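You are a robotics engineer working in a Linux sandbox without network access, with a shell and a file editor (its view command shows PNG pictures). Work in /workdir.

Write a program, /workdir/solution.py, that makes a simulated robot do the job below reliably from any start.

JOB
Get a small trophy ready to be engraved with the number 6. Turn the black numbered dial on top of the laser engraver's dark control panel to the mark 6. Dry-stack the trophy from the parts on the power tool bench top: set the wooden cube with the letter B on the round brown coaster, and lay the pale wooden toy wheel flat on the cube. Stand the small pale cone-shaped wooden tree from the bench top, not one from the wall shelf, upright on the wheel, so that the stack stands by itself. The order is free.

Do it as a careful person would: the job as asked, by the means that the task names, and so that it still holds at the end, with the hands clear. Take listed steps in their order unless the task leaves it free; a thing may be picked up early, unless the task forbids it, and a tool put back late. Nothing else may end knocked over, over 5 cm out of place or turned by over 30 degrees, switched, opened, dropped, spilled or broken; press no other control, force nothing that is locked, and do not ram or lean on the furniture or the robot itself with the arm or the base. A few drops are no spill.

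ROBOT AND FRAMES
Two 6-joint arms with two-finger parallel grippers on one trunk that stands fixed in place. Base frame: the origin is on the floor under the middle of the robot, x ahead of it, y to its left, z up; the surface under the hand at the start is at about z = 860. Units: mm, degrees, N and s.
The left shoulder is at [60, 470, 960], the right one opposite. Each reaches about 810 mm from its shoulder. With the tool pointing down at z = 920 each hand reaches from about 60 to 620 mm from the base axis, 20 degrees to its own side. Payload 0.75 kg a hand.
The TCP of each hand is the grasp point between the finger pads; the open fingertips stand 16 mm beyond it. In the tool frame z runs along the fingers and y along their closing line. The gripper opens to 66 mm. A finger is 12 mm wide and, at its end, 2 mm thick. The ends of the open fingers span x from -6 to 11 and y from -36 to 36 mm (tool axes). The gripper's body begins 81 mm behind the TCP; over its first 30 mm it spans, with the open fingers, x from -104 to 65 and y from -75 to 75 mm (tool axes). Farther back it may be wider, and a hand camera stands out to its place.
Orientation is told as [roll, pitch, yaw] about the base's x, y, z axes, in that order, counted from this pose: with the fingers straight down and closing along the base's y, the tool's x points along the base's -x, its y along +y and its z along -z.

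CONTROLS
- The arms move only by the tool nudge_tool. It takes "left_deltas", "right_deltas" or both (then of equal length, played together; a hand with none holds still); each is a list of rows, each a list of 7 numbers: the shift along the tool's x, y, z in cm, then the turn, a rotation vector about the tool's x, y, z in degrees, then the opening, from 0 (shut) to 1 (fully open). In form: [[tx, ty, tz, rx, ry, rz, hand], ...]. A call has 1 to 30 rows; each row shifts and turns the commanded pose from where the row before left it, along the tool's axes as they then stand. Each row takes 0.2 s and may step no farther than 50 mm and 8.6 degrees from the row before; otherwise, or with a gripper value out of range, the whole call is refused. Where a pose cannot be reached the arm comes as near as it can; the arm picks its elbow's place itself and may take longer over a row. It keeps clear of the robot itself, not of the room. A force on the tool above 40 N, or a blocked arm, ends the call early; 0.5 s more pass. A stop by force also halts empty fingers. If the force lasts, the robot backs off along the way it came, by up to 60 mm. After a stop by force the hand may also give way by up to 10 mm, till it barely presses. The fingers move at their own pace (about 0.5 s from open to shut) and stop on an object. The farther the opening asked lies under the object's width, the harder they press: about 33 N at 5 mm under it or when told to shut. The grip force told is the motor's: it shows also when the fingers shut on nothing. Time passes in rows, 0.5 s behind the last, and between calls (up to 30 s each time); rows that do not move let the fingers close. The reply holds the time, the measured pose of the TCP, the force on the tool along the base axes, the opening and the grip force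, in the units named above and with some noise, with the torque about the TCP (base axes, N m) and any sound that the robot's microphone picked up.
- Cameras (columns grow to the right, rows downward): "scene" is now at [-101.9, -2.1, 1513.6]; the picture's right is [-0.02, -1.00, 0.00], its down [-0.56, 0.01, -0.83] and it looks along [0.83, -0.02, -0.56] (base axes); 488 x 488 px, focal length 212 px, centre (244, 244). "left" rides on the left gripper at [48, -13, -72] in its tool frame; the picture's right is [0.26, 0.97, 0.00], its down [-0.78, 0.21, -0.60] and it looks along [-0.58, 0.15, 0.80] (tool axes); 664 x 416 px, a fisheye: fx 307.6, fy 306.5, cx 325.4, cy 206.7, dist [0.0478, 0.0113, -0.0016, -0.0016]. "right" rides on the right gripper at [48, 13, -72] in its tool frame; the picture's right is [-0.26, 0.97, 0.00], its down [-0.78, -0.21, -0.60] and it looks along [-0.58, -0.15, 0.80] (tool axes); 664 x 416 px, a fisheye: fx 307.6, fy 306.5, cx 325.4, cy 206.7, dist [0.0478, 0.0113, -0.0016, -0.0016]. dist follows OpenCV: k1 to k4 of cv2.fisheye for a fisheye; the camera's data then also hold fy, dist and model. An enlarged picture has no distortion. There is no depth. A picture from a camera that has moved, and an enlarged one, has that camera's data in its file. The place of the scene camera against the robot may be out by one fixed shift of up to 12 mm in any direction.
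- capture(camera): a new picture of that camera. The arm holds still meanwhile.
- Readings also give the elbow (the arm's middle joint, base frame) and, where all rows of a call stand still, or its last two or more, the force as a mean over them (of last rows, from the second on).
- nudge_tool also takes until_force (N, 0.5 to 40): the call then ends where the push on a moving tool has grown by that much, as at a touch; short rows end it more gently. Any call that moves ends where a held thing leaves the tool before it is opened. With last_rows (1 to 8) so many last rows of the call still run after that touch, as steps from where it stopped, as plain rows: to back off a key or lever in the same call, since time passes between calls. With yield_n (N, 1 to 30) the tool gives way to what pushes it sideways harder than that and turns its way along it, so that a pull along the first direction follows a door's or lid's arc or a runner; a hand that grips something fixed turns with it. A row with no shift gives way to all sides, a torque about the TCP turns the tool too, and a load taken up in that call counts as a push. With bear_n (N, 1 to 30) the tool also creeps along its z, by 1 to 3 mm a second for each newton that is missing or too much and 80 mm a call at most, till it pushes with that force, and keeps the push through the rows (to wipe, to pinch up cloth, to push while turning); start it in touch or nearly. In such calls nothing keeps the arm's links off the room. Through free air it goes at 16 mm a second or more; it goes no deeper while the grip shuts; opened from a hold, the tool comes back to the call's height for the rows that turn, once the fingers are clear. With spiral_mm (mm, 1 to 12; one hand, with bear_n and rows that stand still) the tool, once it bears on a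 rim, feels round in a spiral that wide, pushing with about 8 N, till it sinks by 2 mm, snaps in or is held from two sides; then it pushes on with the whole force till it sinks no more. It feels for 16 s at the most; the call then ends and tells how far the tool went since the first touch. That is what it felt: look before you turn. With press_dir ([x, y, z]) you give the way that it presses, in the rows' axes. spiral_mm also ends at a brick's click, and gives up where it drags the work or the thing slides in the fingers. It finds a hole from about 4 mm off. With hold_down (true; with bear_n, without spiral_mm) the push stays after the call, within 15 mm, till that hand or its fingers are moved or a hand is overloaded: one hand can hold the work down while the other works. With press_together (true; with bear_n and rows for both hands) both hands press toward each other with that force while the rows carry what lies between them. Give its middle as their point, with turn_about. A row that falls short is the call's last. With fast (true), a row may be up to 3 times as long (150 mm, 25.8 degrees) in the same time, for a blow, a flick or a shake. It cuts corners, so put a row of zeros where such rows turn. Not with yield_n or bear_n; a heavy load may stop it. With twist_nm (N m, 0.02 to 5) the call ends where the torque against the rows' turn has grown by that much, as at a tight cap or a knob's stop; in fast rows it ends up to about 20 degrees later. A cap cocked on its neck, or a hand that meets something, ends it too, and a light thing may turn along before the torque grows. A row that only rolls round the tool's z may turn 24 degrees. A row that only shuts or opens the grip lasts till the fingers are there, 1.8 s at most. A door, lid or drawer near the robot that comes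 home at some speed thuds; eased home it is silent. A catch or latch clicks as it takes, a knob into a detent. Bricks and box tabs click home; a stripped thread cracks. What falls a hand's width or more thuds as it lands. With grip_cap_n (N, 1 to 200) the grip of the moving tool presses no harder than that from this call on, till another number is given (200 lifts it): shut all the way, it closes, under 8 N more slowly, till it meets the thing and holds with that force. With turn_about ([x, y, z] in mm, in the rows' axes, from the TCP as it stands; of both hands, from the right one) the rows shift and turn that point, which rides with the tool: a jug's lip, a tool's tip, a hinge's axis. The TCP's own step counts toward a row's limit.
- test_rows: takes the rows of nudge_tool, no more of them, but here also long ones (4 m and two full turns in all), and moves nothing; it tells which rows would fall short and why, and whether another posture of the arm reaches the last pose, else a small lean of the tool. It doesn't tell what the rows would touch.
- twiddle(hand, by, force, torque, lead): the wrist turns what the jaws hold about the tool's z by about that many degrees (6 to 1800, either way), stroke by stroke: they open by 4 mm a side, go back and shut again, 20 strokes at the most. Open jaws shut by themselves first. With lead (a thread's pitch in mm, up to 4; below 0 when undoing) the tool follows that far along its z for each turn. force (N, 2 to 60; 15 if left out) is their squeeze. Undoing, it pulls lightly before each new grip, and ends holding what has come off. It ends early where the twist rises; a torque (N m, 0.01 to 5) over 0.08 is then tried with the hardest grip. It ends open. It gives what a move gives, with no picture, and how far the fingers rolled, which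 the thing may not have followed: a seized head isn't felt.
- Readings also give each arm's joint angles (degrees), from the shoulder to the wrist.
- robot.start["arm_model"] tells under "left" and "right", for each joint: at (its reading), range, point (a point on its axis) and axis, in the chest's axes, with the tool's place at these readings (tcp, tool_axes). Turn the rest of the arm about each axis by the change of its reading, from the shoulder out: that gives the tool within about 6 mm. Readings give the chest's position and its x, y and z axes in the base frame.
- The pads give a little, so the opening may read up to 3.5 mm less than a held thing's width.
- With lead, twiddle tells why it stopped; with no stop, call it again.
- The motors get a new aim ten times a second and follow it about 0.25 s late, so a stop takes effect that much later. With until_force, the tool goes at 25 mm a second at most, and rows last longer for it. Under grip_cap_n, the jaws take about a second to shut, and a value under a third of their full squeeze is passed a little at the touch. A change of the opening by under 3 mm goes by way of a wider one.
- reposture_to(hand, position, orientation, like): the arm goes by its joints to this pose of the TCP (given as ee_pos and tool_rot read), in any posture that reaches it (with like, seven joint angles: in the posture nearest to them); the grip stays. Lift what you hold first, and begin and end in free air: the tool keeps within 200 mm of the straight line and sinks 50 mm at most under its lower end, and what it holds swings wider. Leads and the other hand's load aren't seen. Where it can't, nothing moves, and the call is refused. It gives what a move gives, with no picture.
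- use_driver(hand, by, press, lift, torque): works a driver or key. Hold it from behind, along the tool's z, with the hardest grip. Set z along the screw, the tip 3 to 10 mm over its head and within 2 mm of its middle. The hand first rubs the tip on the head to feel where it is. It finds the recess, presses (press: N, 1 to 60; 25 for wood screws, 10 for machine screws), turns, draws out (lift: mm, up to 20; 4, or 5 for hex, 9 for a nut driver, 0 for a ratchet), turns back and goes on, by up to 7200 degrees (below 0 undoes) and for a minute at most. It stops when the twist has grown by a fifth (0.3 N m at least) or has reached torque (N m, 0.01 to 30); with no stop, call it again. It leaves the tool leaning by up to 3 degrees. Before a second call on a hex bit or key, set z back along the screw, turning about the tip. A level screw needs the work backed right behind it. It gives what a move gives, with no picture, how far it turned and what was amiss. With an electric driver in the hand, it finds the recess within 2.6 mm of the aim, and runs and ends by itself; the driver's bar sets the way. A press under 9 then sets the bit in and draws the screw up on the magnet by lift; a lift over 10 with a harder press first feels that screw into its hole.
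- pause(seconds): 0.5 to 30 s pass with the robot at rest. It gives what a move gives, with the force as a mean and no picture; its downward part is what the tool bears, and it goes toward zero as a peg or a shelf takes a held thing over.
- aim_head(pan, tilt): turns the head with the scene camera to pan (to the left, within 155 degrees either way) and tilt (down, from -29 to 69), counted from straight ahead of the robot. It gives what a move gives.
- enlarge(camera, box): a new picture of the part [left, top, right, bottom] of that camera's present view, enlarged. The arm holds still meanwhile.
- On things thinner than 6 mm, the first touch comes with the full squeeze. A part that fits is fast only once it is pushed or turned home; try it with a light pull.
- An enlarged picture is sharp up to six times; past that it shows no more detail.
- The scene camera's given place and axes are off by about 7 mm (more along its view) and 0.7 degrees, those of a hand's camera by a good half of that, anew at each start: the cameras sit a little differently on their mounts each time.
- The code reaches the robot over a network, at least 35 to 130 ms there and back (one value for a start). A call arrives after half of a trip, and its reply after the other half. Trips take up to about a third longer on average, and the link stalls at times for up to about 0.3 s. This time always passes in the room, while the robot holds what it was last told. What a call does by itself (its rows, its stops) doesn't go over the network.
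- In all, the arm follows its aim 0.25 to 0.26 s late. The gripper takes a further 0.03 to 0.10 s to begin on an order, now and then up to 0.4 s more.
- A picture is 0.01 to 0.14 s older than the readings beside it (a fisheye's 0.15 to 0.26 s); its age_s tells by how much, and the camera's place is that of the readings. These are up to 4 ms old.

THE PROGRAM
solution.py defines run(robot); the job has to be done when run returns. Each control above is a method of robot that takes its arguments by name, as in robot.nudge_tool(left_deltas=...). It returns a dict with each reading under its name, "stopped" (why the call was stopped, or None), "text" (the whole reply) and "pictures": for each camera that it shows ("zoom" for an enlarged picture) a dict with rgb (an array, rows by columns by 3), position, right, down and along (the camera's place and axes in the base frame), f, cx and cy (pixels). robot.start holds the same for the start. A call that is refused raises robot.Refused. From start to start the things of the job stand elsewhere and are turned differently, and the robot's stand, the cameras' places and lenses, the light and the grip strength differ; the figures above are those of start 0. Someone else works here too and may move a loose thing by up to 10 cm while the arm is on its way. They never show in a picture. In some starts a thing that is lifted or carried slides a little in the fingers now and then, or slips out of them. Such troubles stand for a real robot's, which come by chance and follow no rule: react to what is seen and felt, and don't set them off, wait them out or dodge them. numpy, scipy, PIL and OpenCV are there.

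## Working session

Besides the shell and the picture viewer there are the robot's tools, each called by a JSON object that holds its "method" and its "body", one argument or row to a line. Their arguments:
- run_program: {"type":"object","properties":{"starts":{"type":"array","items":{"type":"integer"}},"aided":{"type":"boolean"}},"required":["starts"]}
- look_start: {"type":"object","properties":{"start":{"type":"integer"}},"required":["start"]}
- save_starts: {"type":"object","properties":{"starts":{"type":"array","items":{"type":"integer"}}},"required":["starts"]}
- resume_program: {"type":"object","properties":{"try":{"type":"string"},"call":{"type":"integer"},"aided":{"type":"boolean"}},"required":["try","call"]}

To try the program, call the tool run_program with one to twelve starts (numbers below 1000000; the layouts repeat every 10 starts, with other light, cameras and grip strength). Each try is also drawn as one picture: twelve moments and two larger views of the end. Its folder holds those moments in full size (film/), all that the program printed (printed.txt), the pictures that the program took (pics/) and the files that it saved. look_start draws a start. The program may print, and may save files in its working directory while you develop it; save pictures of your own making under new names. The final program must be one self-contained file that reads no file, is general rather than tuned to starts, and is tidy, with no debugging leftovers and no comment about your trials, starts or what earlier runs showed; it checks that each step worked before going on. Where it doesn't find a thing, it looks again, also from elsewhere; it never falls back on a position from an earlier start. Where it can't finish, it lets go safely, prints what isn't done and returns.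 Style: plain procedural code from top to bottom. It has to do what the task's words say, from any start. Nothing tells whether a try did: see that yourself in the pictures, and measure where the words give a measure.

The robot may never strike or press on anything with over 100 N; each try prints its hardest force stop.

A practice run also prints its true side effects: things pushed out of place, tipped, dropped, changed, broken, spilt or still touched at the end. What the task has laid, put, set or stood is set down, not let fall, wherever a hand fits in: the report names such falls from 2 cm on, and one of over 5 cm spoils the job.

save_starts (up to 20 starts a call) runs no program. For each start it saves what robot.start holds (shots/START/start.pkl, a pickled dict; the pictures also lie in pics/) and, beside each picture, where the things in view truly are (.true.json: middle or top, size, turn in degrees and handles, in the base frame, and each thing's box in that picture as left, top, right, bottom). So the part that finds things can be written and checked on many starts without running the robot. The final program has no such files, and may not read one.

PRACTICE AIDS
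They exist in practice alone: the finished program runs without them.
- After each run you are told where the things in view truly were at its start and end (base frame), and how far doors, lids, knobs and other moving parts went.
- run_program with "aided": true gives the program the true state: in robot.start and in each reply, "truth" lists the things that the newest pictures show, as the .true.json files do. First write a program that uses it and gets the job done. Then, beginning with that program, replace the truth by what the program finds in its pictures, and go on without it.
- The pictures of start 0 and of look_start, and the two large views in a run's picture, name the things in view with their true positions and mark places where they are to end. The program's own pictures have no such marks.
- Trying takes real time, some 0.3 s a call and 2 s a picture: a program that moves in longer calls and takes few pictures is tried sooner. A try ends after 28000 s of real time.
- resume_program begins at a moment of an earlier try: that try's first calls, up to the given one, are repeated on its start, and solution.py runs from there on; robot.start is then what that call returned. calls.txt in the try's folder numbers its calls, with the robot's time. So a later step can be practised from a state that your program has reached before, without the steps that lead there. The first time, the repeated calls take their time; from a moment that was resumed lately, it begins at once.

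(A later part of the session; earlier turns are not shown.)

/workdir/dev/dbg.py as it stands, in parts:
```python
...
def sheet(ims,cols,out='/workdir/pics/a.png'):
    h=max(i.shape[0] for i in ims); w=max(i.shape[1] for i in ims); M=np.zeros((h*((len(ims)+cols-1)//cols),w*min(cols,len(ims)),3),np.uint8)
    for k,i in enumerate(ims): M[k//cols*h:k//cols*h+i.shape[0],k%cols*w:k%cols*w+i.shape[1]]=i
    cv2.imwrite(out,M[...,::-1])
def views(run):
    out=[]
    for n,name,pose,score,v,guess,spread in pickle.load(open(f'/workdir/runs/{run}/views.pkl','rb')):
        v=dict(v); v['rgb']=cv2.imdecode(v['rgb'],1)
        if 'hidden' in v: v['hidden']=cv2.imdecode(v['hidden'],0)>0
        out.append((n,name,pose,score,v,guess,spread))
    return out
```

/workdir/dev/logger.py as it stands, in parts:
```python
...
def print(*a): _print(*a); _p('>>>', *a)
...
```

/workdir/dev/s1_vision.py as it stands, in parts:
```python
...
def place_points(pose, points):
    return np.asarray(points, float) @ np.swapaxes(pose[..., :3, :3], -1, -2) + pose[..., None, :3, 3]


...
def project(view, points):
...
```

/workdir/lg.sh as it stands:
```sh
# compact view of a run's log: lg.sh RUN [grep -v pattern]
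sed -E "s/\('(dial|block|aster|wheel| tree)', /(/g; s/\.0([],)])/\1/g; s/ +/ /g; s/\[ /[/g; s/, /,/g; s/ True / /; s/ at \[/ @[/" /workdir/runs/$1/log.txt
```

{"method": "run_program", "body": {
  "starts": [41,43,45,47,48,49],
  "aided": true
}}

```text
start 41: the program ran to its end; ended at 288 s after 141 calls; force stops 0; side effects: none; picture: runs/012_start41/film.png
truly, at the start (base frame, mm): laser engraver numeral dial middle [560.0, 180.0, 1064.0], turned to 90.0 degrees (shut 0.0, open 270.0); letter block middle [309.0, 55.0, 880.0], turned -25.0 degrees; coaster middle [458.0, -7.0, 867.0], turned -18.0 degrees; toy wheel middle [350.0, -50.0, 867.0], turned 90.0 degrees; turned tree middle [380.0, -170.0, 911.0], turned 90.0 degrees; laser engraver lid middle [546.0, 450.0, 1041.0], turned to -0.0 degrees (shut 0.0, open 92.0); battery pack release button middle [385.0, -345.0, 882.0], turned to -0.0 degrees (shut 0.0, open 12.0); battery pack middle [468.0, -530.0, 897.0], turned -139.0 degrees; laser engraver start button middle [450.0, 200.0, 1054.0], slid to -0.0 (shut 0.0, open 4.0); battery pack middle [440.0, -350.0, 886.0], turned -95.0 degrees; laser engraver stop button middle [450.0, 160.0, 1054.0], slid to -0.0 (shut 0.0, open 4.0); laser engraver mode dial middle [386.0, 180.0, 960.0], turned to -0.0 degrees (shut 0.0, open 90.0); cordless drill trigger middle [588.0, -563.0, 897.0], slid to -0.0 (shut 0.0, open 8.0); cordless drill middle [580.0, -560.0, 897.0], turned -83.0 degrees
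truly, at the end (base frame, mm): laser engraver numeral dial middle [560.0, 180.0, 1064.0], turned to 180.5 degrees (shut 0.0, open 270.0); letter block middle [463.0, -5.0, 894.0], turned -41.0 degrees; coaster middle [459.0, -7.0, 867.0], turned -18.0 degrees; toy wheel middle [465.0, -5.0, 921.0], turned 100.0 degrees; turned tree middle [468.0, -2.0, 979.0], turned 94.0 degrees; laser engraver lid middle [546.0, 450.0, 1041.0], turned to -0.0 degrees (shut 0.0, open 92.0); battery pack release button middle [385.0, -345.0, 882.0], turned to -0.0 degrees (shut 0.0, open 12.0); battery pack middle [468.0, -530.0, 897.0], turned -139.0 degrees; laser engraver start button middle [450.0, 200.0, 1054.0], slid to -0.0 (shut 0.0, open 4.0); battery pack middle [440.0, -350.0, 886.0], turned -95.0 degrees; laser engraver stop button middle [450.0, 160.0, 1054.0], slid to -0.0 (shut 0.0, open 4.0); laser engraver mode dial middle [386.0, 180.0, 960.0], turned to -0.0 degrees (shut 0.0, open 90.0); cordless drill trigger middle [588.0, -563.0, 897.0], slid to -0.0 (shut 0.0, open 8.0); cordless drill middle [580.0, -560.0, 897.0], turned -83.0 degrees
truly, parts that move: laser engraver numeral dial turns from 0 (shut) to 270 (open) degrees: 90 at the start, 90 to 181.9 on the way, 180.5 at the end; laser engraver lid turns from 0 (shut) to 92 (open) degrees: -0 at the start, -0 to -0 on the way, -0 at the end; battery pack release button turns from 0 (shut) to 12 (open) degrees: -0 at the start, -0 to -0 on the way, -0 at the end; laser engraver start button slides from 0 (shut) to 4 (open) mm: -0 at the start, -0 to -0 on the way, -0 at the end; laser engraver stop button slides from 0 (shut) to 4 (open) mm: -0 at the start, -0 to -0 on the way, -0 at the end; laser engraver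 mode dial turns from 0 (shut) to 90 (open) degrees: -0 at the start, -0 to -0 on the way, -0 at the end; cordless drill trigger slides from 0 (shut) to 8 (open) mm: -0 at the start, -0 to -0 on the way, -0 at the end; power tool bench second upper drawer slides from 0 (shut) to 336 (open) mm: 0 at the start, 0 to 0 on the way, 0 at the end
The dial is set and the trophy stands.
calls 141 real 566

start 43: the program ran to its end; ended at 273 s after 133 calls; force stops 0; side effects: none; picture: runs/012_start43/film.png
truly, at the start (base frame, mm): laser engraver numeral dial middle [560.0, 130.0, 1064.0], turned to 90.0 degrees (shut 0.0, open 270.0); letter block middle [351.0, 130.0, 880.0], turned 132.0 degrees; coaster middle [526.0, -150.0, 867.0], turned 45.0 degrees; toy wheel middle [350.0, -100.0, 867.0], turned 90.0 degrees; turned tree middle [380.0, -220.0, 911.0], turned 90.0 degrees; laser engraver lid middle [546.0, 400.0, 1041.0], turned to -0.0 degrees (shut 0.0, open 92.0); battery pack release button middle [385.0, -395.0, 882.0], turned to -0.0 degrees (shut 0.0, open 12.0); battery pack middle [440.0, -400.0, 886.0], turned -95.0 degrees; battery pack middle [468.0, -580.0, 897.0], turned -139.0 degrees; laser engraver start button middle [450.0, 150.0, 1054.0], slid to -0.0 (shut 0.0, open 4.0); laser engraver mode dial middle [386.0, 130.0, 960.0], turned to -0.0 degrees (shut 0.0, open 90.0); laser engraver stop button middle [450.0, 110.0, 1054.0], slid to -0.0 (shut 0.0, open 4.0); cordless drill middle [580.0, -610.0, 897.0], turned -83.0 degrees; cordless drill trigger middle [588.0, -613.0, 897.0], slid to -0.0 (shut 0.0, open 8.0)
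truly, at the end (base frame, mm): laser engraver numeral dial middle [560.0, 130.0, 1064.0], turned to 179.6 degrees (shut 0.0, open 270.0); letter block middle [527.0, -146.0, 894.0], turned 133.0 degrees; coaster middle [527.0, -150.0, 867.0], turned 45.0 degrees; toy wheel middle [528.0, -145.0, 921.0], turned 80.0 degrees; turned tree middle [528.0, -144.0, 979.0], turned 90.0 degrees; laser engraver lid middle [546.0, 400.0, 1041.0], turned to -0.0 degrees (shut 0.0, open 92.0); battery pack release button middle [385.0, -395.0, 882.0], turned to -0.0 degrees (shut 0.0, open 12.0); battery pack middle [440.0, -400.0, 886.0], turned -95.0 degrees; battery pack middle [468.0, -580.0, 897.0], turned -139.0 degrees; laser engraver start button middle [450.0, 150.0, 1054.0], slid to -0.0 (shut 0.0, open 4.0); laser engraver mode dial middle [386.0, 130.0, 960.0], turned to -0.0 degrees (shut 0.0, open 90.0); laser engraver stop button middle [450.0, 110.0, 1054.0], slid to -0.0 (shut 0.0, open 4.0); cordless drill middle [580.0, -610.0, 897.0], turned -83.0 degrees; cordless drill trigger middle [588.0, -613.0, 897.0], slid to -0.0 (shut 0.0, open 8.0)
truly, parts that move: laser engraver numeral dial turns from 0 (shut) to 270 (open) degrees: 90 at the start, 90 to 179.6 on the way, 179.6 at the end; laser engraver lid turns from 0 (shut) to 92 (open) degrees: -0 at the start, -0 to -0 on the way, -0 at the end; battery pack release button turns from 0 (shut) to 12 (open) degrees: -0 at the start, -0 to -0 on the way, -0 at the end; laser engraver start button slides from 0 (shut) to 4 (open) mm: -0 at the start, -0 to -0 on the way, -0 at the end; laser engraver mode dial turns from 0 (shut) to 90 (open) degrees: -0 at the start, -0 to -0 on the way, -0 at the end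; laser engraver stop button slides from 0 (shut) to 4 (open) mm: -0 at the start, -0 to -0 on the way, -0 at the end; cordless drill trigger slides from 0 (shut) to 8 (open) mm: -0 at the start, -0 to -0 on the way, -0 at the end; power tool bench second upper drawer slides from 0 (shut) to 336 (open) mm: 0 at the start, 0 to 0 on the way, 0 at the end
The dial is set and the trophy stands.
calls 133 real 556

start 45: the program ran to its end; ended at 307 s after 152 calls; force stops 0; side effects: none; picture: runs/012_start45/film.png
truly, at the start (base frame, mm): laser engraver numeral dial middle [610.0, 180.0, 1064.0], turned to 90.0 degrees (shut 0.0, open 270.0); letter block middle [373.0, 42.0, 880.0], turned -67.0 degrees; coaster middle [587.0, -51.0, 867.0], turned 155.0 degrees; toy wheel middle [400.0, -50.0, 867.0], turned 90.0 degrees; turned tree middle [430.0, -170.0, 911.0], turned 90.0 degrees; laser engraver lid middle [596.0, 450.0, 1041.0], turned to -0.0 degrees (shut 0.0, open 92.0); battery pack middle [518.0, -530.0, 897.0], turned -139.0 degrees; battery pack middle [490.0, -350.0, 886.0], turned -95.0 degrees; laser engraver mode dial middle [436.0, 180.0, 960.0], turned to -0.0 degrees (shut 0.0, open 90.0); cordless drill trigger middle [638.0, -563.0, 897.0], slid to -0.0 (shut 0.0, open 8.0); cordless drill middle [630.0, -560.0, 897.0], turned -83.0 degrees
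truly, at the end (base frame, mm): laser engraver numeral dial middle [610.0, 180.0, 1064.0], turned to 180.4 degrees (shut 0.0, open 270.0); letter block middle [589.0, -51.0, 894.0], turned -50.0 degrees; coaster middle [587.0, -51.0, 867.0], turned 155.0 degrees; toy wheel middle [590.0, -48.0, 921.0], turned 100.0 degrees; turned tree middle [584.0, -45.0, 979.0], turned 113.0 degrees; laser engraver lid middle [596.0, 450.0, 1041.0], turned to -0.0 degrees (shut 0.0, open 92.0); battery pack release button middle [435.0, -345.0, 882.0], turned to -0.0 degrees (shut 0.0, open 12.0); battery pack middle [518.0, -530.0, 897.0], turned -139.0 degrees; battery pack middle [490.0, -350.0, 886.0], turned -95.0 degrees; laser engraver mode dial middle [436.0, 180.0, 960.0], turned to -0.0 degrees (shut 0.0, open 90.0); cordless drill trigger middle [638.0, -563.0, 897.0], slid to -0.0 (shut 0.0, open 8.0); cordless drill middle [630.0, -560.0, 897.0], turned -83.0 degrees
truly, parts that move: laser engraver numeral dial turns from 0 (shut) to 270 (open) degrees: 90 at the start, 90 to 182.1 on the way, 180.4 at the end; laser engraver lid turns from 0 (shut) to 92 (open) degrees: -0 at the start, -0 to -0 on the way, -0 at the end; laser engraver mode dial turns from 0 (shut) to 90 (open) degrees: -0 at the start, -0 to -0 on the way, -0 at the end; cordless drill trigger slides from 0 (shut) to 8 (open) mm: -0 at the start, -0 to -0 on the way, -0 at the end; battery pack release button turns from 0 (shut) to 12 (open) degrees: -0 at the start, -0 to -0 on the way, -0 at the end; laser engraver start button slides from 0 (shut) to 4 (open) mm: -0 at the start, -0 to -0 on the way, -0 at the end; laser engraver stop button slides from 0 (shut) to 4 (open) mm: -0 at the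 start, -0 to -0 on the way, -0 at the end; power tool bench second upper drawer slides from 0 (shut) to 336 (open) mm: 0 at the start, 0 to 0 on the way, 0 at the end
The dial is set and the trophy stands.
calls 152 real 638

start 47: the program ran to its end; ended at 381 s after 191 calls; force stops 0; side effects: none; picture: runs/012_start47/film.png
truly, at the start (base frame, mm): laser engraver numeral dial middle [560.0, 230.0, 1064.0], turned to 90.0 degrees (shut 0.0, open 270.0); letter block middle [326.0, 206.0, 880.0], turned -58.0 degrees; coaster middle [490.0, 63.0, 867.0], turned -90.0 degrees; toy wheel middle [350.0, 0.0, 867.0], turned 90.0 degrees; turned tree middle [380.0, -120.0, 911.0], turned 90.0 degrees; laser engraver lid middle [546.0, 500.0, 1041.0], turned to -0.0 degrees (shut 0.0, open 92.0); battery pack middle [468.0, -480.0, 897.0], turned -139.0 degrees; laser engraver mode dial middle [386.0, 230.0, 960.0], turned to -0.0 degrees (shut 0.0, open 90.0); battery pack release button middle [385.0, -295.0, 882.0], turned to -0.0 degrees (shut 0.0, open 12.0); battery pack middle [440.0, -300.0, 886.0], turned -95.0 degrees; cordless drill trigger middle [588.0, -513.0, 897.0], slid to -0.0 (shut 0.0, open 8.0); cordless drill middle [580.0, -510.0, 897.0], turned -83.0 degrees
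truly, at the end (base frame, mm): laser engraver numeral dial middle [560.0, 230.0, 1064.0], turned to 179.6 degrees (shut 0.0, open 270.0); letter block middle [492.0, 63.0, 894.0], turned -96.0 degrees; coaster middle [491.0, 63.0, 867.0], turned -90.0 degrees; toy wheel middle [492.0, 61.0, 921.0], turned 141.0 degrees; turned tree middle [492.0, 59.0, 979.0], turned 133.0 degrees; laser engraver lid middle [546.0, 500.0, 1041.0], turned to -0.0 degrees (shut 0.0, open 92.0); battery pack middle [468.0, -480.0, 897.0], turned -139.0 degrees; laser engraver mode dial middle [386.0, 230.0, 960.0], turned to -0.0 degrees (shut 0.0, open 90.0); battery pack release button middle [385.0, -295.0, 882.0], turned to -0.0 degrees (shut 0.0, open 12.0); battery pack middle [440.0, -300.0, 886.0], turned -95.0 degrees; cordless drill trigger middle [588.0, -513.0, 897.0], slid to -0.0 (shut 0.0, open 8.0); cordless drill middle [580.0, -510.0, 897.0], turned -83.0 degrees
truly, parts that move: laser engraver numeral dial turns from 0 (shut) to 270 (open) degrees: 90 at the start, 90 to 179.6 on the way, 179.6 at the end; laser engraver lid turns from 0 (shut) to 92 (open) degrees: -0 at the start, -0 to -0 on the way, -0 at the end; laser engraver mode dial turns from 0 (shut) to 90 (open) degrees: -0 at the start, -0 to -0 on the way, -0 at the end; battery pack release button turns from 0 (shut) to 12 (open) degrees: -0 at the start, -0 to -0 on the way, -0 at the end; cordless drill trigger slides from 0 (shut) to 8 (open) mm: -0 at the start, -0 to -0 on the way, -0 at the end; laser engraver stop button slides from 0 (shut) to 4 (open) mm: -0 at the start, -0 to -0 on the way, -0 at the end; laser engraver start button slides from 0 (shut) to 4 (open) mm: -0 at the start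, -0 to -0 on the way, -0 at the end; power tool bench second upper drawer slides from 0 (shut) to 336 (open) mm: 0 at the start, 0 to 0 on the way, 0 at the end
The wheel is not where it was seen.
The left arm has no clear way.
The left arm has no clear way.
The dial is set and the trophy stands.
calls 191 real 760

start 48: the program ran to its end; ended at 395 s after 182 calls; force stops 0; side effects: none; picture: runs/012_start48/film.png
truly, at the start (base frame, mm): laser engraver numeral dial middle [560.0, 230.0, 1064.0], turned to 90.0 degrees (shut 0.0, open 270.0); letter block middle [380.0, 91.0, 880.0], turned 129.0 degrees; coaster middle [511.0, 39.0, 867.0], turned -142.0 degrees; toy wheel middle [350.0, 0.0, 867.0], turned 90.0 degrees; turned tree middle [380.0, -120.0, 911.0], turned 90.0 degrees; laser engraver lid middle [546.0, 500.0, 1041.0], turned to -0.0 degrees (shut 0.0, open 92.0); battery pack middle [468.0, -480.0, 897.0], turned -139.0 degrees; laser engraver mode dial middle [386.0, 230.0, 960.0], turned to -0.0 degrees (shut 0.0, open 90.0); battery pack release button middle [385.0, -295.0, 882.0], turned to -0.0 degrees (shut 0.0, open 12.0); battery pack middle [440.0, -300.0, 886.0], turned -95.0 degrees; cordless drill trigger middle [588.0, -513.0, 897.0], slid to -0.0 (shut 0.0, open 8.0); cordless drill middle [580.0, -510.0, 897.0], turned -83.0 degrees
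truly, at the end (base frame, mm): laser engraver numeral dial middle [560.0, 230.0, 1064.0], turned to 180.5 degrees (shut 0.0, open 270.0); letter block middle [514.0, 37.0, 894.0], turned 139.0 degrees; coaster middle [511.0, 39.0, 867.0], turned -142.0 degrees; toy wheel middle [514.0, 35.0, 921.0], turned 109.0 degrees; turned tree middle [508.0, 33.0, 979.0], turned -135.0 degrees; laser engraver lid middle [546.0, 500.0, 1041.0], turned to -0.0 degrees (shut 0.0, open 92.0); battery pack middle [468.0, -480.0, 897.0], turned -139.0 degrees; laser engraver mode dial middle [386.0, 230.0, 960.0], turned to -0.0 degrees (shut 0.0, open 90.0); battery pack release button middle [385.0, -295.0, 882.0], turned to -0.0 degrees (shut 0.0, open 12.0); battery pack middle [440.0, -300.0, 886.0], turned -95.0 degrees; cordless drill trigger middle [588.0, -513.0, 897.0], slid to -0.0 (shut 0.0, open 8.0); cordless drill middle [580.0, -510.0, 897.0], turned -83.0 degrees
truly, parts that move: laser engraver numeral dial turns from 0 (shut) to 270 (open) degrees: 90 at the start, 90 to 181.8 on the way, 180.5 at the end; laser engraver lid turns from 0 (shut) to 92 (open) degrees: -0 at the start, -0 to -0 on the way, -0 at the end; laser engraver mode dial turns from 0 (shut) to 90 (open) degrees: -0 at the start, -0 to -0 on the way, -0 at the end; battery pack release button turns from 0 (shut) to 12 (open) degrees: -0 at the start, -0 to -0 on the way, -0 at the end; cordless drill trigger slides from 0 (shut) to 8 (open) mm: -0 at the start, -0 to -0 on the way, -0 at the end; laser engraver stop button slides from 0 (shut) to 4 (open) mm: -0 at the start, -0 to -0 on the way, -0 at the end; laser engraver start button slides from 0 (shut) to 4 (open) mm: -0 at the start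, -0 to -0 on the way, -0 at the end; power tool bench second upper drawer slides from 0 (shut) to 336 (open) mm: 0 at the start, 0 to 0 on the way, 0 at the end
The cube is not where it was seen.
The left arm was stopped: stopped in row 13 (left hand): the held thing left the tool; the commanded pose is now the measured one
The dial is set and the trophy stands.
calls 182 real 782

start 49: the program ran to its end; ended at 304 s after 154 calls; force stops 0; side effects: none; picture: runs/012_start49/film.png
truly, at the start (base frame, mm): laser engraver numeral dial middle [560.0, 230.0, 1064.0], turned to 90.0 degrees (shut 0.0, open 270.0); letter block middle [316.0, 92.0, 880.0], turned 83.0 degrees; coaster middle [493.0, 28.0, 867.0], turned -73.0 degrees; toy wheel middle [350.0, 0.0, 867.0], turned 90.0 degrees; turned tree middle [380.0, -120.0, 911.0], turned 90.0 degrees; laser engraver lid middle [546.0, 500.0, 1041.0], turned to -0.0 degrees (shut 0.0, open 92.0); laser engraver start button middle [450.0, 250.0, 1054.0], slid to -0.0 (shut 0.0, open 4.0); battery pack middle [468.0, -480.0, 897.0], turned -139.0 degrees; laser engraver mode dial middle [386.0, 230.0, 960.0], turned to -0.0 degrees (shut 0.0, open 90.0); battery pack release button middle [385.0, -295.0, 882.0], turned to -0.0 degrees (shut 0.0, open 12.0); battery pack middle [440.0, -300.0, 886.0], turned -95.0 degrees; cordless drill trigger middle [588.0, -513.0, 897.0], slid to -0.0 (shut 0.0, open 8.0); cordless drill middle [580.0, -510.0, 897.0], turned -83.0 degrees
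truly, at the end (base frame, mm): laser engraver numeral dial middle [560.0, 230.0, 1064.0], turned to 179.7 degrees (shut 0.0, open 270.0); letter block middle [494.0, 28.0, 894.0], turned 49.0 degrees; coaster middle [493.0, 28.0, 867.0], turned -73.0 degrees; toy wheel middle [495.0, 25.0, 921.0], turned 85.0 degrees; turned tree middle [495.0, 23.0, 979.0], turned 104.0 degrees; laser engraver lid middle [546.0, 500.0, 1041.0], turned to -0.0 degrees (shut 0.0, open 92.0); laser engraver start button middle [450.0, 250.0, 1054.0], slid to -0.0 (shut 0.0, open 4.0); battery pack middle [468.0, -480.0, 897.0], turned -139.0 degrees; laser engraver stop button middle [450.0, 210.0, 1054.0], slid to -0.0 (shut 0.0, open 4.0); laser engraver mode dial middle [386.0, 230.0, 960.0], turned to -0.0 degrees (shut 0.0, open 90.0); battery pack release button middle [385.0, -295.0, 882.0], turned to -0.0 degrees (shut 0.0, open 12.0); battery pack middle [440.0, -300.0, 886.0], turned -95.0 degrees; cordless drill trigger middle [588.0, -513.0, 897.0], slid to -0.0 (shut 0.0, open 8.0); cordless drill middle [580.0, -510.0, 897.0], turned -83.0 degrees
truly, parts that move: laser engraver numeral dial turns from 0 (shut) to 270 (open) degrees: 90 at the start, 90 to 179.9 on the way, 179.7 at the end; laser engraver lid turns from 0 (shut) to 92 (open) degrees: -0 at the start, -0 to -0 on the way, -0 at the end; laser engraver start button slides from 0 (shut) to 4 (open) mm: -0 at the start, -0 to -0 on the way, -0 at the end; laser engraver mode dial turns from 0 (shut) to 90 (open) degrees: -0 at the start, -0 to -0 on the way, -0 at the end; battery pack release button turns from 0 (shut) to 12 (open) degrees: -0 at the start, -0 to -0 on the way, -0 at the end; cordless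 drill trigger slides from 0 (shut) to 8 (open) mm: -0 at the start, -0 to -0 on the way, -0 at the end; laser engraver stop button slides from 0 (shut) to 4 (open) mm: -0 at the start, -0 to -0 on the way, -0 at the end; power tool bench second upper drawer slides from 0 (shut) to 336 (open) mm: 0 at the start, 0 to 0 on the way, 0 at the end
The wheel is not where it was seen.
The dial is set and the trophy stands.
calls 154 real 642
```

```bash
cd /workdir && sh lg.sh 012_start48 | grep -v 'fit head' | grep -v '  arm ' | tail -n 95 | cut -c1-210
```

```text
[67 151s] go r 9 [520.4 -24.2 957.4] [50. 32.] miss [1.5 -1.2 1.9] F30 [54. 38.]
[68 151s] look w 38.9 (180.5) ([549,-22,946],0) ([511,39,867],0) ([350,0,867],0) ([380,-120,911],0)
[68 151s] fit hand cube 0.47 [-1.3 -0.6 -2.5] [-0.1 3.1 -0.4] @[525.9 -21.1 921.5]
[68 151s] fit hand coaster 0.65 [1.1 -3.9 -6.5] [0. 0. 0.] @[488.4 40.2 853.5]
[69 155s] go r 6 [483.5 34.3 923. ] [50. 35.] miss [1.1 -0.8 6.1] F13 [58. 39.]
[70 155s] arm [-19.3 -3.5 3.8] [2.8 3.1 -0.4]
[70 155s] look w 38.9 (180.5) ([514,36,917],2) ([511,39,867],0) ([350,0,867],0) ([380,-120,911],0)
[70 155s] fit hand cube 0.46 [-0.5 -0.5 -0. ] [0.1 0.5 -0.2] @[490.3 41.4 896.4]
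[71 158s] go r 4 [483.8 34.6 911.9] [50. 36.] miss [1.3 -0.2 -0.1] F19 [59. 41.]
[72 160s] go r 7 T [483.8 34.6 899.9] [50. 36.] miss [1.7 1.8 11.7] F11 [59. 41.]
[74 163s] grip 66.0 65.9 [484. 36.2 912.9] F [2.1,2.5,0.5]
[76 166s] grip 66.0 65.9 [483.5 36. 912.8] F [-0.4,0,-2.3]
[77 169s] go r 8 [460.8 9. 961.4] [50. 36.] miss [-0.5 0.6 -4.8] F27 [48. 51.]
[79 177s] go r 29 [280.9 -473.6 1162.4] [-1. -3.] miss [-1.6 -0.1 -0.7] F9 [-8. 80.]
[89 178s] SURVEY None 6.05 1 (180.5) ([513,36,894],0) ([511,39,867],0) ([350,0,867],0) ([380,-120,911],0)
[90 199s] go l 25 [301.4 49.9 970.8] [-60. 4.] miss [0.1 2.5 0.9] F23 [38. 58.]
[91 199s] arm [-25.3 2.1 0.6] [-1.7 0.1 -0.7]
[91 199s] look w 65.9 (180.5) ([513,36,894],0) ([511,39,867],0) ([350,0,867],0) ([380,-120,911],0)
[92 203s] go l 8 [314.2 27.7 935.6] [-60. 24.] miss [0.6 -1.4 -2.6] F21 [33. 76.]
[93 203s] arm [-25.7 2.5 1.9] [-1.6 -0.4 -0.5]
[93 203s] look w 65.9 (180.5) ([513,36,894],0) ([511,39,867],0) ([350,0,867],0) ([380,-120,911],0)
[93 203s] fit hand wheel 0.54 [-0.3 0.3 0.2] [0. 0. 0.] @[327. 5.4 860.2]
[94 207s] go l 6 [321.3 15.3 902.9] [-60. 24.] miss [0.7 0.5 2.6] F13 [37. 75.]
[95 207s] arm [-25.7 2.4 2. ] [-1.6 -0.4 -0.5]
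[95 207s] look w 65.9 (180.5) ([513,36,894],0) ([511,39,867],0) ([350,0,867],0) ([380,-120,911],0)
[95 207s] fit hand wheel 0.55 [-0.1 0.2 0.1] [0. 0. 0.] @[326.9 5.5 860.3]
[96 210s] go l 5 [326.1 7. 881.1] [-60. 24.] miss [-0.8 0.2 -0.9] F18 [41. 74.]
[98 214s] grip 0 46.4 [325.7 6.4 880.6] F [0.9,-1.1,1.1]
[99 216s] go l 4 [325.7 6.4 898.6] [-60. 24.] miss [-1.2 0.9 -4.5] F9 [40. 73.]
[100 219s] go l 8 [429.8 -0.4 985.6] [-40. 24.] miss [-0.6 0.3 3. ] F31 [52. 34.]
[101 219s] arm [-26.5 2.2 1.3] [-1.3 -0.5 -0.6]
[101 219s] look w 46.4 (180.5) ([513,36,894],0) ([511,39,867],0) ([453,-6,975],1) ([380,-120,911],0)
[101 219s] fit hand wheel 0.54 [0.1 -1. -0. ] [-0.8 0.5 0. ] @[430. -1.6 967.7]
[101 219s] fit hand cube 0.38 [-1.2 -0.2 0.7] [0. 0. 0.] @[488.9 41. 874.7]
[102 223s] go l 6 [487.2 42. 953. ] [-40. 23.] miss [0. -0.5 1.1] F31 [55. 35.]
[103 223s] arm [-26.1 2.4 1.5] [-1.1 -0.4 -0.5]
[103 223s] look w 46.4 (180.5) ([513,36,894],0) ([511,39,867],0) ([513,36,941],1) ([380,-120,911],0)
[103 223s] fit hand wheel 0.53 [-0.1 -0. 0. ] [0.1 0.2 -0. ] @[489.3 40.8 933.9]
[104 225s] go l 3 [487.2 42. 941.9] [-40. 24.] miss [1.7 0.4 -0.2] F34 [55. 37.]
[105 228s] go l 7 T [487.2 42. 929.9] [-40. 24.] miss [0.2 -0.9 3.7] F12 [55. 39.]
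[107 231s] grip 66.0 65.9 [487.5 41. 934.6] F [-14.3,13.5,-4]
[109 233s] grip 66.0 65.9 [488.1 40.7 935.1] F [-2.9,2.4,-2.7]
[110 236s] go l 8 [468.9 55.9 989.8] [-40. 24.] miss [-0.4 0.3 -1.7] F30 [47. 42.]
[112 245s] go l 31 [274.1 472.9 1159.6] [-0. -0.] miss [1.8 0.2 0.8] F17 [-8. 79.]
[121 246s] SURVEY None 6.05 2 (180.5) ([514,36,894],0) ([511,39,867],0) ([513,34,921],0) ([380,-120,911],0)
[123 264s] go l 30 [333.6 -71.8 985.3] [-60. 36.] miss [-2. 2.1 -0.5] F23 [43. 55.]
[124 264s] arm [-25.3 3.2 2.6] [-1.5 -0.2 -0.5]
[124 264s] look w 65.9 (180.5) ([514,36,894],0) ([511,39,867],0) ([513,34,921],0) ([380,-120,911],0)
[125 267s] go l 4 [340.9 -84.6 943.8] [-60. 36.] miss [1.1 0.4 -0.8] F25 [49. 52.]
[126 267s] arm [-26.1 3.1 2.9] [-1.5 -0.3 -0.5]
[126 267s] look w 65.9 (180.5) ([514,36,894],0) ([511,39,867],0) ([513,34,921],0) ([380,-120,911],0)
[126 267s] fit hand tree 0.51 [-0.9 0. 0.9] [0. 0. 0.] @[357.9 -115.5 860.9]
[127 270s] go l 6 [350.6 -102.9 915.6] [-60. 36.] miss [0.5 -1.5 1.6] F25 [55. 46.]
[128 270s] arm [-26.1 2.3 2.6] [-1.3 -0.3 -0.4]
[128 270s] look w 65.9 (180.5) ([514,36,894],0) ([511,39,867],0) ([513,34,921],0) ([380,-120,911],0)
[128 270s] fit hand tree 0.51 [-0.2 -0.2 0.2] [0. 0. 0.] @[357.7 -115.7 861.1]
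[129 274s] go l 4 [357.4 -115.3 896.4] [-60. 36.] miss [-0.8 -1.6 0.7] F21 [59. 42.]
[131 277s] grip 0 45.8 [356.6 -117. 897.4] F [-4.4,10.6,0.7]
[132 279s] go l 4 [356.6 -117. 915.4] [-60. 36.] miss [-0.6 0.9 -5.6] F10 [59. 40.]
[133 283s] >>> The left arm was stopped: stopped in row 13 (left hand): the held thing left the tool; the commanded pose is now the measured one
[134 284s] go l 10 False [430.1 -1.2 994.6] [-45. 36.] miss [0.5 -0.2 0.1] F21 [42. 54.]
[136 287s] grip 66.0 65.9 [430.7 -1.3 994.8] F [5.3,-7.9,3.9]
[137 290s] go l 8 [405.9 24.2 1043.1] [-45. 36.] miss [-0.9 -0.2 0.2] F22 [33. 59.]
[138 297s] go l 27 [274.1 472.8 1160.7] [-0. -0.] miss [-1.9 1.1 0.5] F9 [-9. 80.]
[149 298s] SURVEY None 6.05 2 (180.5) ([514,36,894],0) ([511,39,867],0) ([513,34,921],0) ([510,-128,876],104)
[150 329s] go r 22 [451.5 -173.4 975.5] [-69. 0.] miss [1.2 -2.8 0.1] F10 [42. 51.]
[151 329s] arm [-25.4 3.1 2. ] [4.1 2.9 0.4]
[151 329s] look w 65.9 (180.5) ([514,36,894],0) ([511,39,867],0) ([513,34,921],0) ([510,-128,876],104)
[152 334s] go r 11 [498.1 -137.2 935.2] [-69. -34.] miss [0. 0.2 0.2] F33 [62. 27.]
[153 334s] arm [-21.5 1. 11.1] [5.6 0.9 0.3]
[153 334s] look w 65.9 (180.5) ([514,36,894],0) ([511,39,867],0) ([513,34,921],0) ([510,-128,876],104)
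[153 334s] fit hand tree 0.29 [1.8 -0.7 -3.7] [-0. -0. 0.] @[470.6 -77.7 887. ]
[154 338s] go r 9 [489.2 -120.8 901.7] [-69. -34.] miss [1.1 -0.3 0. ] F5 [64. 31.]
[155 338s] arm [-20.2 2.7 11.2] [5.2 1.3 0. ]
[155 338s] look w 65.9 (180.5) ([514,36,894],0) ([511,39,867],0) ([513,34,921],0) ([510,-128,876],104)
[155 338s] fit hand tree 0.26 [0.2 0.3 -1. ] [-0. -0. 0.] @[470.8 -77.4 886. ]
[156 342s] go r 5 [482.2 -109.1 880.8] [-69. -34.] miss [1.2 1.2 0.4] F32 [64. 35.]
[158 346s] grip 0 45.1 [483.2 -107.9 881.8] F [-8.7,-4.7,0.4]
[159 348s] go r 4 [483.2 -107.9 899.8] [-69. -33.] miss [-1.6 -0.3 -3.5] F10 [64. 33.]
[161 360s] go r 46 [420.8 7.4 978.3] [93. 72.] miss [-0.1 1. -3.6] F10 [45. 71.]
[162 360s] look w 44.9 (180.5) ([514,36,894],0) ([511,39,867],0) ([513,34,921],0) ([457,-2,996],1)
[162 360s] fit hand tree 0.42 [-1.3 1.1 1. ] [0.6 -1.6 -0. ] @[420.1 14.3 942.9]
[162 360s] fit hand wheel 0.37 [-17.1 9.7 -3.8] [0. 0. 0.] @[473.5 48.9 910.2]
[163 363s] go r 5 [473.3 43.9 974.2] [93. 71.] miss [0.4 -0.5 2.8] F25 [58. 47.]
[164 363s] look w 44.9 (180.5) ([514,36,894],0) ([511,39,867],0) ([513,34,921],0) ([507,33,999],2)
[164 363s] fit hand tree 0.42 [0.1 0.1 0. ] [-0.1 -0. 0. ] @[474.1 48.6 945.1]
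[165 365s] go r 3 [473.3 43.8 963.2] [93. 71.] miss [0.6 0.3 2.7] F6 [59. 47.]
[166 367s] go r 1 [473.3 43.8 963.2] [93. 71.] miss [0.8 0.5 1.7] F24 [59. 47.]
[167 369s] go r 7 T [473.3 43.8 951.2] [93. 71.] miss [-0.4 0.6 6. ] F7 [59. 49.]
[169 372s] grip 66.0 65.9 [473.2 45. 958.1] F [-2.3,-1.4,-0.3]
[171 375s] grip 66.0 65.9 [473.3 45. 958.9] F [-9.9,-5.9,-1.1]
[172 378s] go r 8 [475.3 -11.9 977.9] [92. 72.] miss [-1.7 -0.1 -3.1] F25 [51. 61.]
[174 386s] go r 30 [280. -467.4 1169.8] [-0. -2.] miss [-0.9 -1.1 0.7] F16 [-9. 80.]
[182 387s] SURVEY None 6.05 3 (180.5) ([514,37,894],0) ([511,39,867],0) ([514,35,921],0) ([508,33,979],0)
[182 387s] >>> The dial is set and the trophy stands.
```

View /workdir/runs/012_start48/film.png

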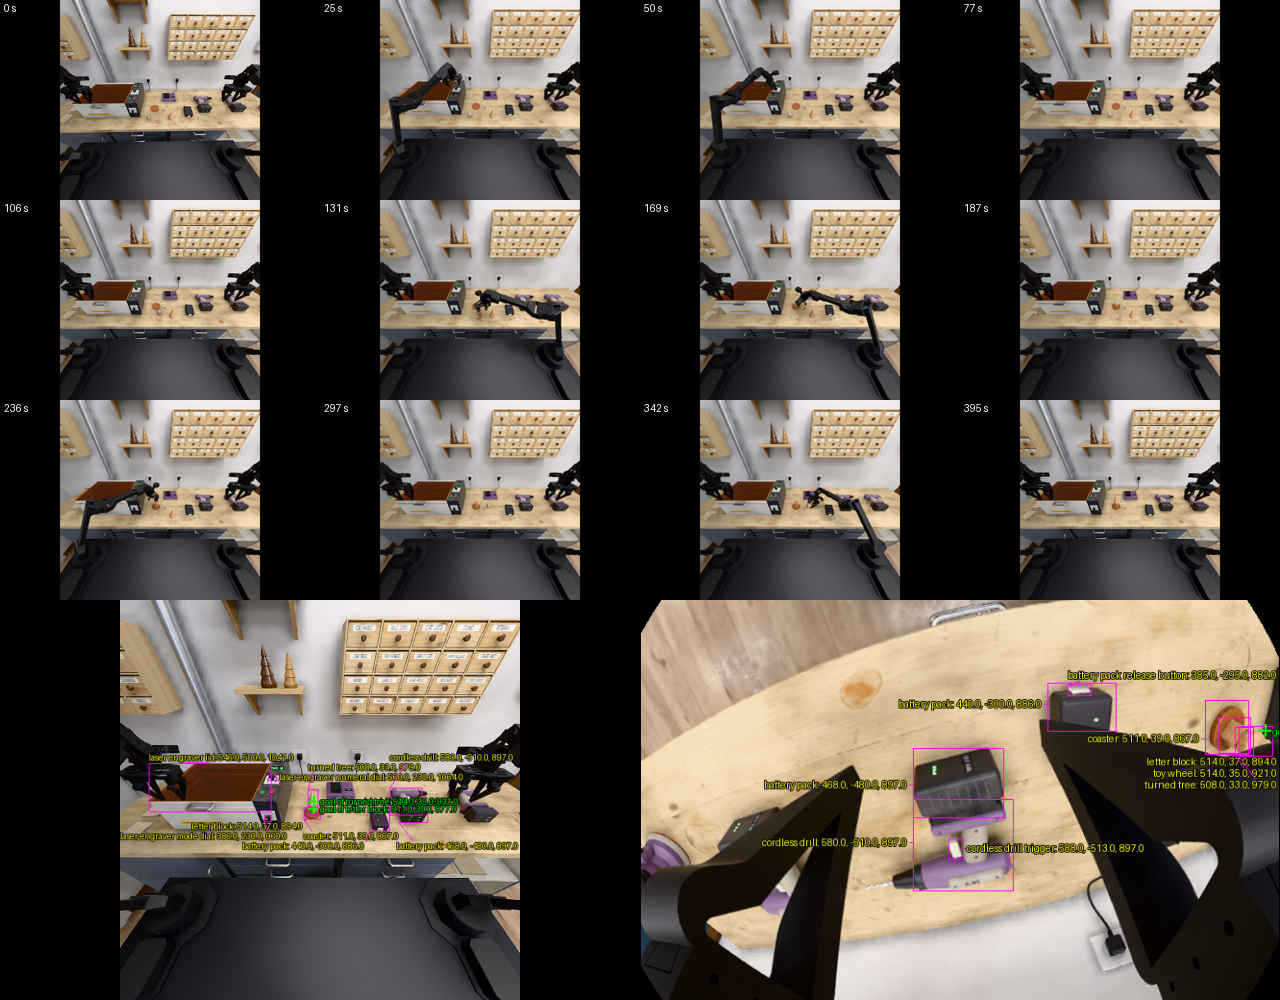

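```bash
cd /workdir/dev && cat > t7.py <<'EOF'
for f in ['s0_head.py','s1_vision.py','s2_arm.py','dbg.py']: exec(open('/workdir/dev/'+f).read())
import collections
S=collections.defaultdict(list); ims=[]; Z={}
for r in ['011_start30','011_start32','011_start34','011_start36']+['012_start%d'%s for s in (41,43,45,47,48,49)]:
    V=views(r); k=0
    for n,name,pose,score,v,guess,spread in V:
        head=v['dist'] is None
        S[(name,'head' if head else 'hand',pose[2,3]>870 and name!='coaster')].append(score)
        if head and name=='coaster': Z.setdefault(r,[]).append(round(pose[2,3]-860,1))
        if head and name=='cube' and (k==0 or pose[2,3]>870):
            k+=1; c=project(v,place_points(pose,[(0,0,20)]))[0]
            if k<3: ims.append(cv2.resize(cv2.getRectSubPix(v['rgb'],(120,120),tuple(map(float,c))),None,fx=1.2,fy=1.2))
for k,s in sorted(S.items()): print(k,len(s),np.percentile(s,[0,5,25,50,100]))
for r in Z: print(r,Z[r])
sheet(ims,7)
EOF
python3 t7.py
```

```text
('coaster', 'hand', np.False_) 10 [0.55 0.59 0.64 0.65 0.73]
('coaster', 'head', np.False_) 70 [0.53 0.55 0.57 0.58 0.73]
('cube', 'hand', np.False_) 28 [0.04 0.39 0.45 0.48 0.65]
('cube', 'hand', True) 31 [0.29 0.36 0.39 0.47 0.73]
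('cube', 'head', np.False_) 28 [0.36 0.39 0.44 0.53 0.7 ]
('cube', 'head', True) 21 [0.32 0.33 0.35 0.35 0.7 ]
('panel', 'hand', True) 56 [0.47 0.49 0.5  0.51 0.61]
('panel', 'head', True) 70 [0.38 0.39 0.4  0.42 0.48]
('tree', 'hand', np.False_) 20 [0.5  0.51 0.52 0.54 0.6 ]
('tree', 'hand', True) 20 [0.26 0.29 0.44 0.48 0.54]
('tree', 'head', np.False_) 62 [0.07 0.46 0.5  0.52 0.58]
('tree', 'head', True) 10 [0.41 0.43 0.47 0.52 0.56]
('wheel', 'hand', np.False_) 40 [0.01 0.46 0.52 0.52 0.61]
('wheel', 'hand', True) 38 [0.37 0.45 0.51 0.54 0.61]
('wheel', 'head', np.False_) 49 [0.53 0.55 0.56 0.57 0.59]
('wheel', 'head', True) 12 [0.46 0.47 0.51 0.53 0.55]
011_start30 [np.float64(0.0), np.float64(0.0), np.float64(0.0), np.float64(0.0), np.float64(0.0), np.float64(0.0)]
011_start32 [np.float64(0.0), np.float64(0.0), np.float64(0.0), np.float64(0.0), np.float64(0.0), np.float64(0.0), np.float64(0.0)]
011_start34 [np.float64(0.0), np.float64(0.0), np.float64(0.0), np.float64(0.0), np.float64(0.0), np.float64(0.0)]
011_start36 [np.float64(0.0), np.float64(0.0), np.float64(0.0), np.float64(0.0), np.float64(0.0), np.float64(0.0), np.float64(0.0), np.float64(0.0), np.float64(0.0), np.float64(0.0), np.float64(0.0), np.float64(0.0), np.float64(0.0), np.float64(0.0), np.float64(0.0)]
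012_start41 [np.float64(0.0), np.float64(0.0), np.float64(0.0), np.float64(0.0), np.float64(0.0)]
012_start43 [np.float64(0.0), np.float64(0.0), np.float64(0.0), np.float64(0.0), np.float64(0.0)]
012_start45 [np.float64(0.0), np.float64(0.0), np.float64(0.0), np.float64(0.0), np.float64(0.0), np.float64(0.0)]
012_start47 [np.float64(0.0), np.float64(0.0), np.float64(0.0), np.float64(0.0), np.float64(0.0), np.float64(0.0), np.float64(0.0)]
012_start48 [np.float64(0.0), np.float64(0.0), np.float64(0.0), np.float64(0.0), np.float64(0.0), np.float64(0.0), np.float64(0.0)]
012_start49 [np.float64(0.0), np.float64(0.0), np.float64(0.0), np.float64(0.0), np.float64(0.0), np.float64(0.0)]
```

View /workdir/pics/a.png

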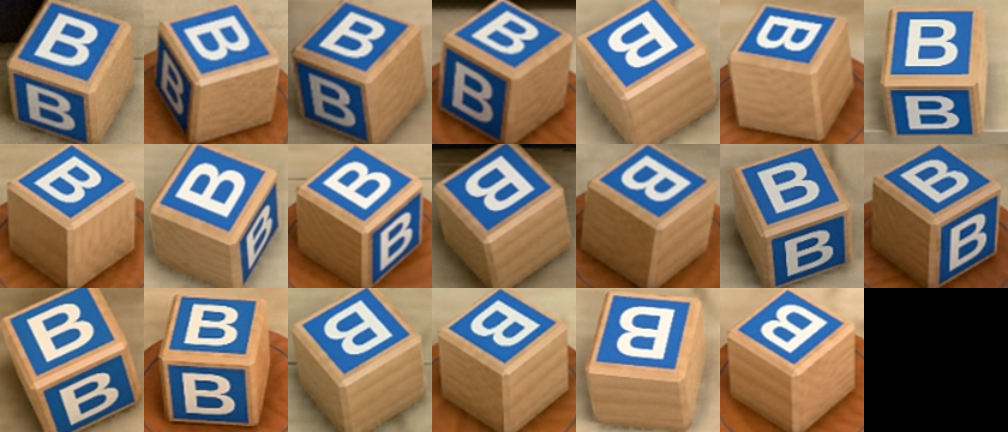

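```bash
cd /workdir && for r in 011_start30 011_start36 012_start41 012_start45 012_start48; do grep 'fit head coaster' runs/$r/log.txt | sed -E 's/.*at \[//; s/\]//' | awk '{printf "%s/%s/%s ", $1,$2,$3}'; echo; done; cat dev/s3_survey.py > dev/old_s3.py; mkdir -p dev/v2 && cp dev/s?_*.py dev/logger.py dev/v2/; sh lg.sh 012_start47 | grep -B4 -A3 '>>>' | cut -c1-200 | head -50
```

```text
454.7/-80.7/870.3 454.6/-80.6/870.4 454.5/-80.7/870.5 455.9/-80.9/868.7 456.7/-80.6/868.2 456.3/-80.4/868.9 
522.4/17.1/867.9 522.3/17.1/868.1 522.4/17.1/868. 522.7/17.1/867.9 522.7/17.4/867.9 524.8/17.6/865.7 525./17.6/865.5 525.1/17.6/865.4 524.9/17.6/865.6 524.7/17.6/865.7 525./17.6/865.4 525./17.6/865.5 524.7/17.6/865.8 524.8/17.6/865.6 524.9/17.6/865.6 
460.3/-6.5/868.2 460.3/-6.5/868.3 462.2/-6.3/866.3 462.2/-6.5/866.5 462.7/-6.3/866. 
600.8/-47.5/868.4 600.5/-47.5/868.6 600.8/-47.6/868.3 603.5/-47.7/865.8 603.7/-47.4/865.8 603.8/-47.4/865.9 
487.3/44./865.8 487.2/44./865.9 487.3/44./865.8 487.4/44.4/865.9 487.8/44.3/865.5 487.8/44.3/865.6 487.8/44.4/865.6 
[75 158s] go l 8 [340.4 18. 937.2] [-60. 20.] miss [-1.8 -2.1 -1.5] F23 [36. 70.]
[76 158s] arm [1.4 1.8 -0. ] [-0.8 0.8 1.6]
[76 158s] look w 65.9 (179.6) ([491,64,894],0) ([490,63,867],0) ([311,-70,867],0) ([380,-120,911],0)
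[76 158s] fit hand wheel 0.02 [-6.2 -3.3 -0.3] [0. 0. 0.] @[345. -3.9 859.7]
[76 158s] >>> The wheel is not where it was seen.
[78 162s] grip 66.0 65.9 [339.8 16.6 935.9] F [0.8,-0.8,-2.3]
[79 165s] go l 8 [330.2 34.6 992.3] [-60. 20.] miss [0.2 0.9 -2.5] F9 [30. 69.]
[80 172s] go l 26 [301.3 472.4 1158.2] [2. -1.] miss [0. 0.8 2. ] F9 [-8. 79.]
--
[98 203s] fit hand wheel 0.55 [0.1 -0.1 -0.5] [0. 0. 0.] @[312.4 -70.3 859.9]
[99 206s] go l 4 [312.1 -69.4 880.8] [-68. 20.] miss [-0.2 1.6 -0.5] F24 [52. 54.]
[101 210s] grip 0 46.3 [312.5 -67.9 880.4] F [-1.5,3.7,-0.1]
[102 212s] go l 4 [312.5 -67.9 898.4] [-67. 20.] miss [-0.6 0.9 -5.3] F8 [51. 53.]
[102 212s] >>> The left arm has no clear way.
[102 212s] >>> The left arm has no clear way.
[103 215s] go l 3 [312.5 -67.9 898.4] [-67. 20.] miss [-0.8 -0.6 -1.7] F10 [51. 53.]
[104 215s] arm [2.3 1.5 0.6] [-0.4 0.9 1.9]
[104 215s] look w 46.3 (179.6) ([491,64,894],0) ([490,63,867],0) ([312,-70,884],0) ([380,-120,911],0)
--
[189 374s] fit head coaster 0.60 [-3. -0.3 3.2] [0. 0. 0.] @[491.5 61.7 870.4]
[190 374s] fit head panel 0.41 [0.4 0.5 0. ] [0. 0. 0.1] @[559.4 229.6 1050. ]
[191 374s] fit head tree 0.51 [2.6 -2.3 0. ] [0. 0. 0.] @[494.2 59.4 928. ]
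[191 374s] SURVEY None 6.0 3 (179.6) ([492,63,894],0) ([491,63,867],0) ([492,61,921],0) ([492,59,979],0)
[191 374s] >>> The dial is set and the trophy stands.
```

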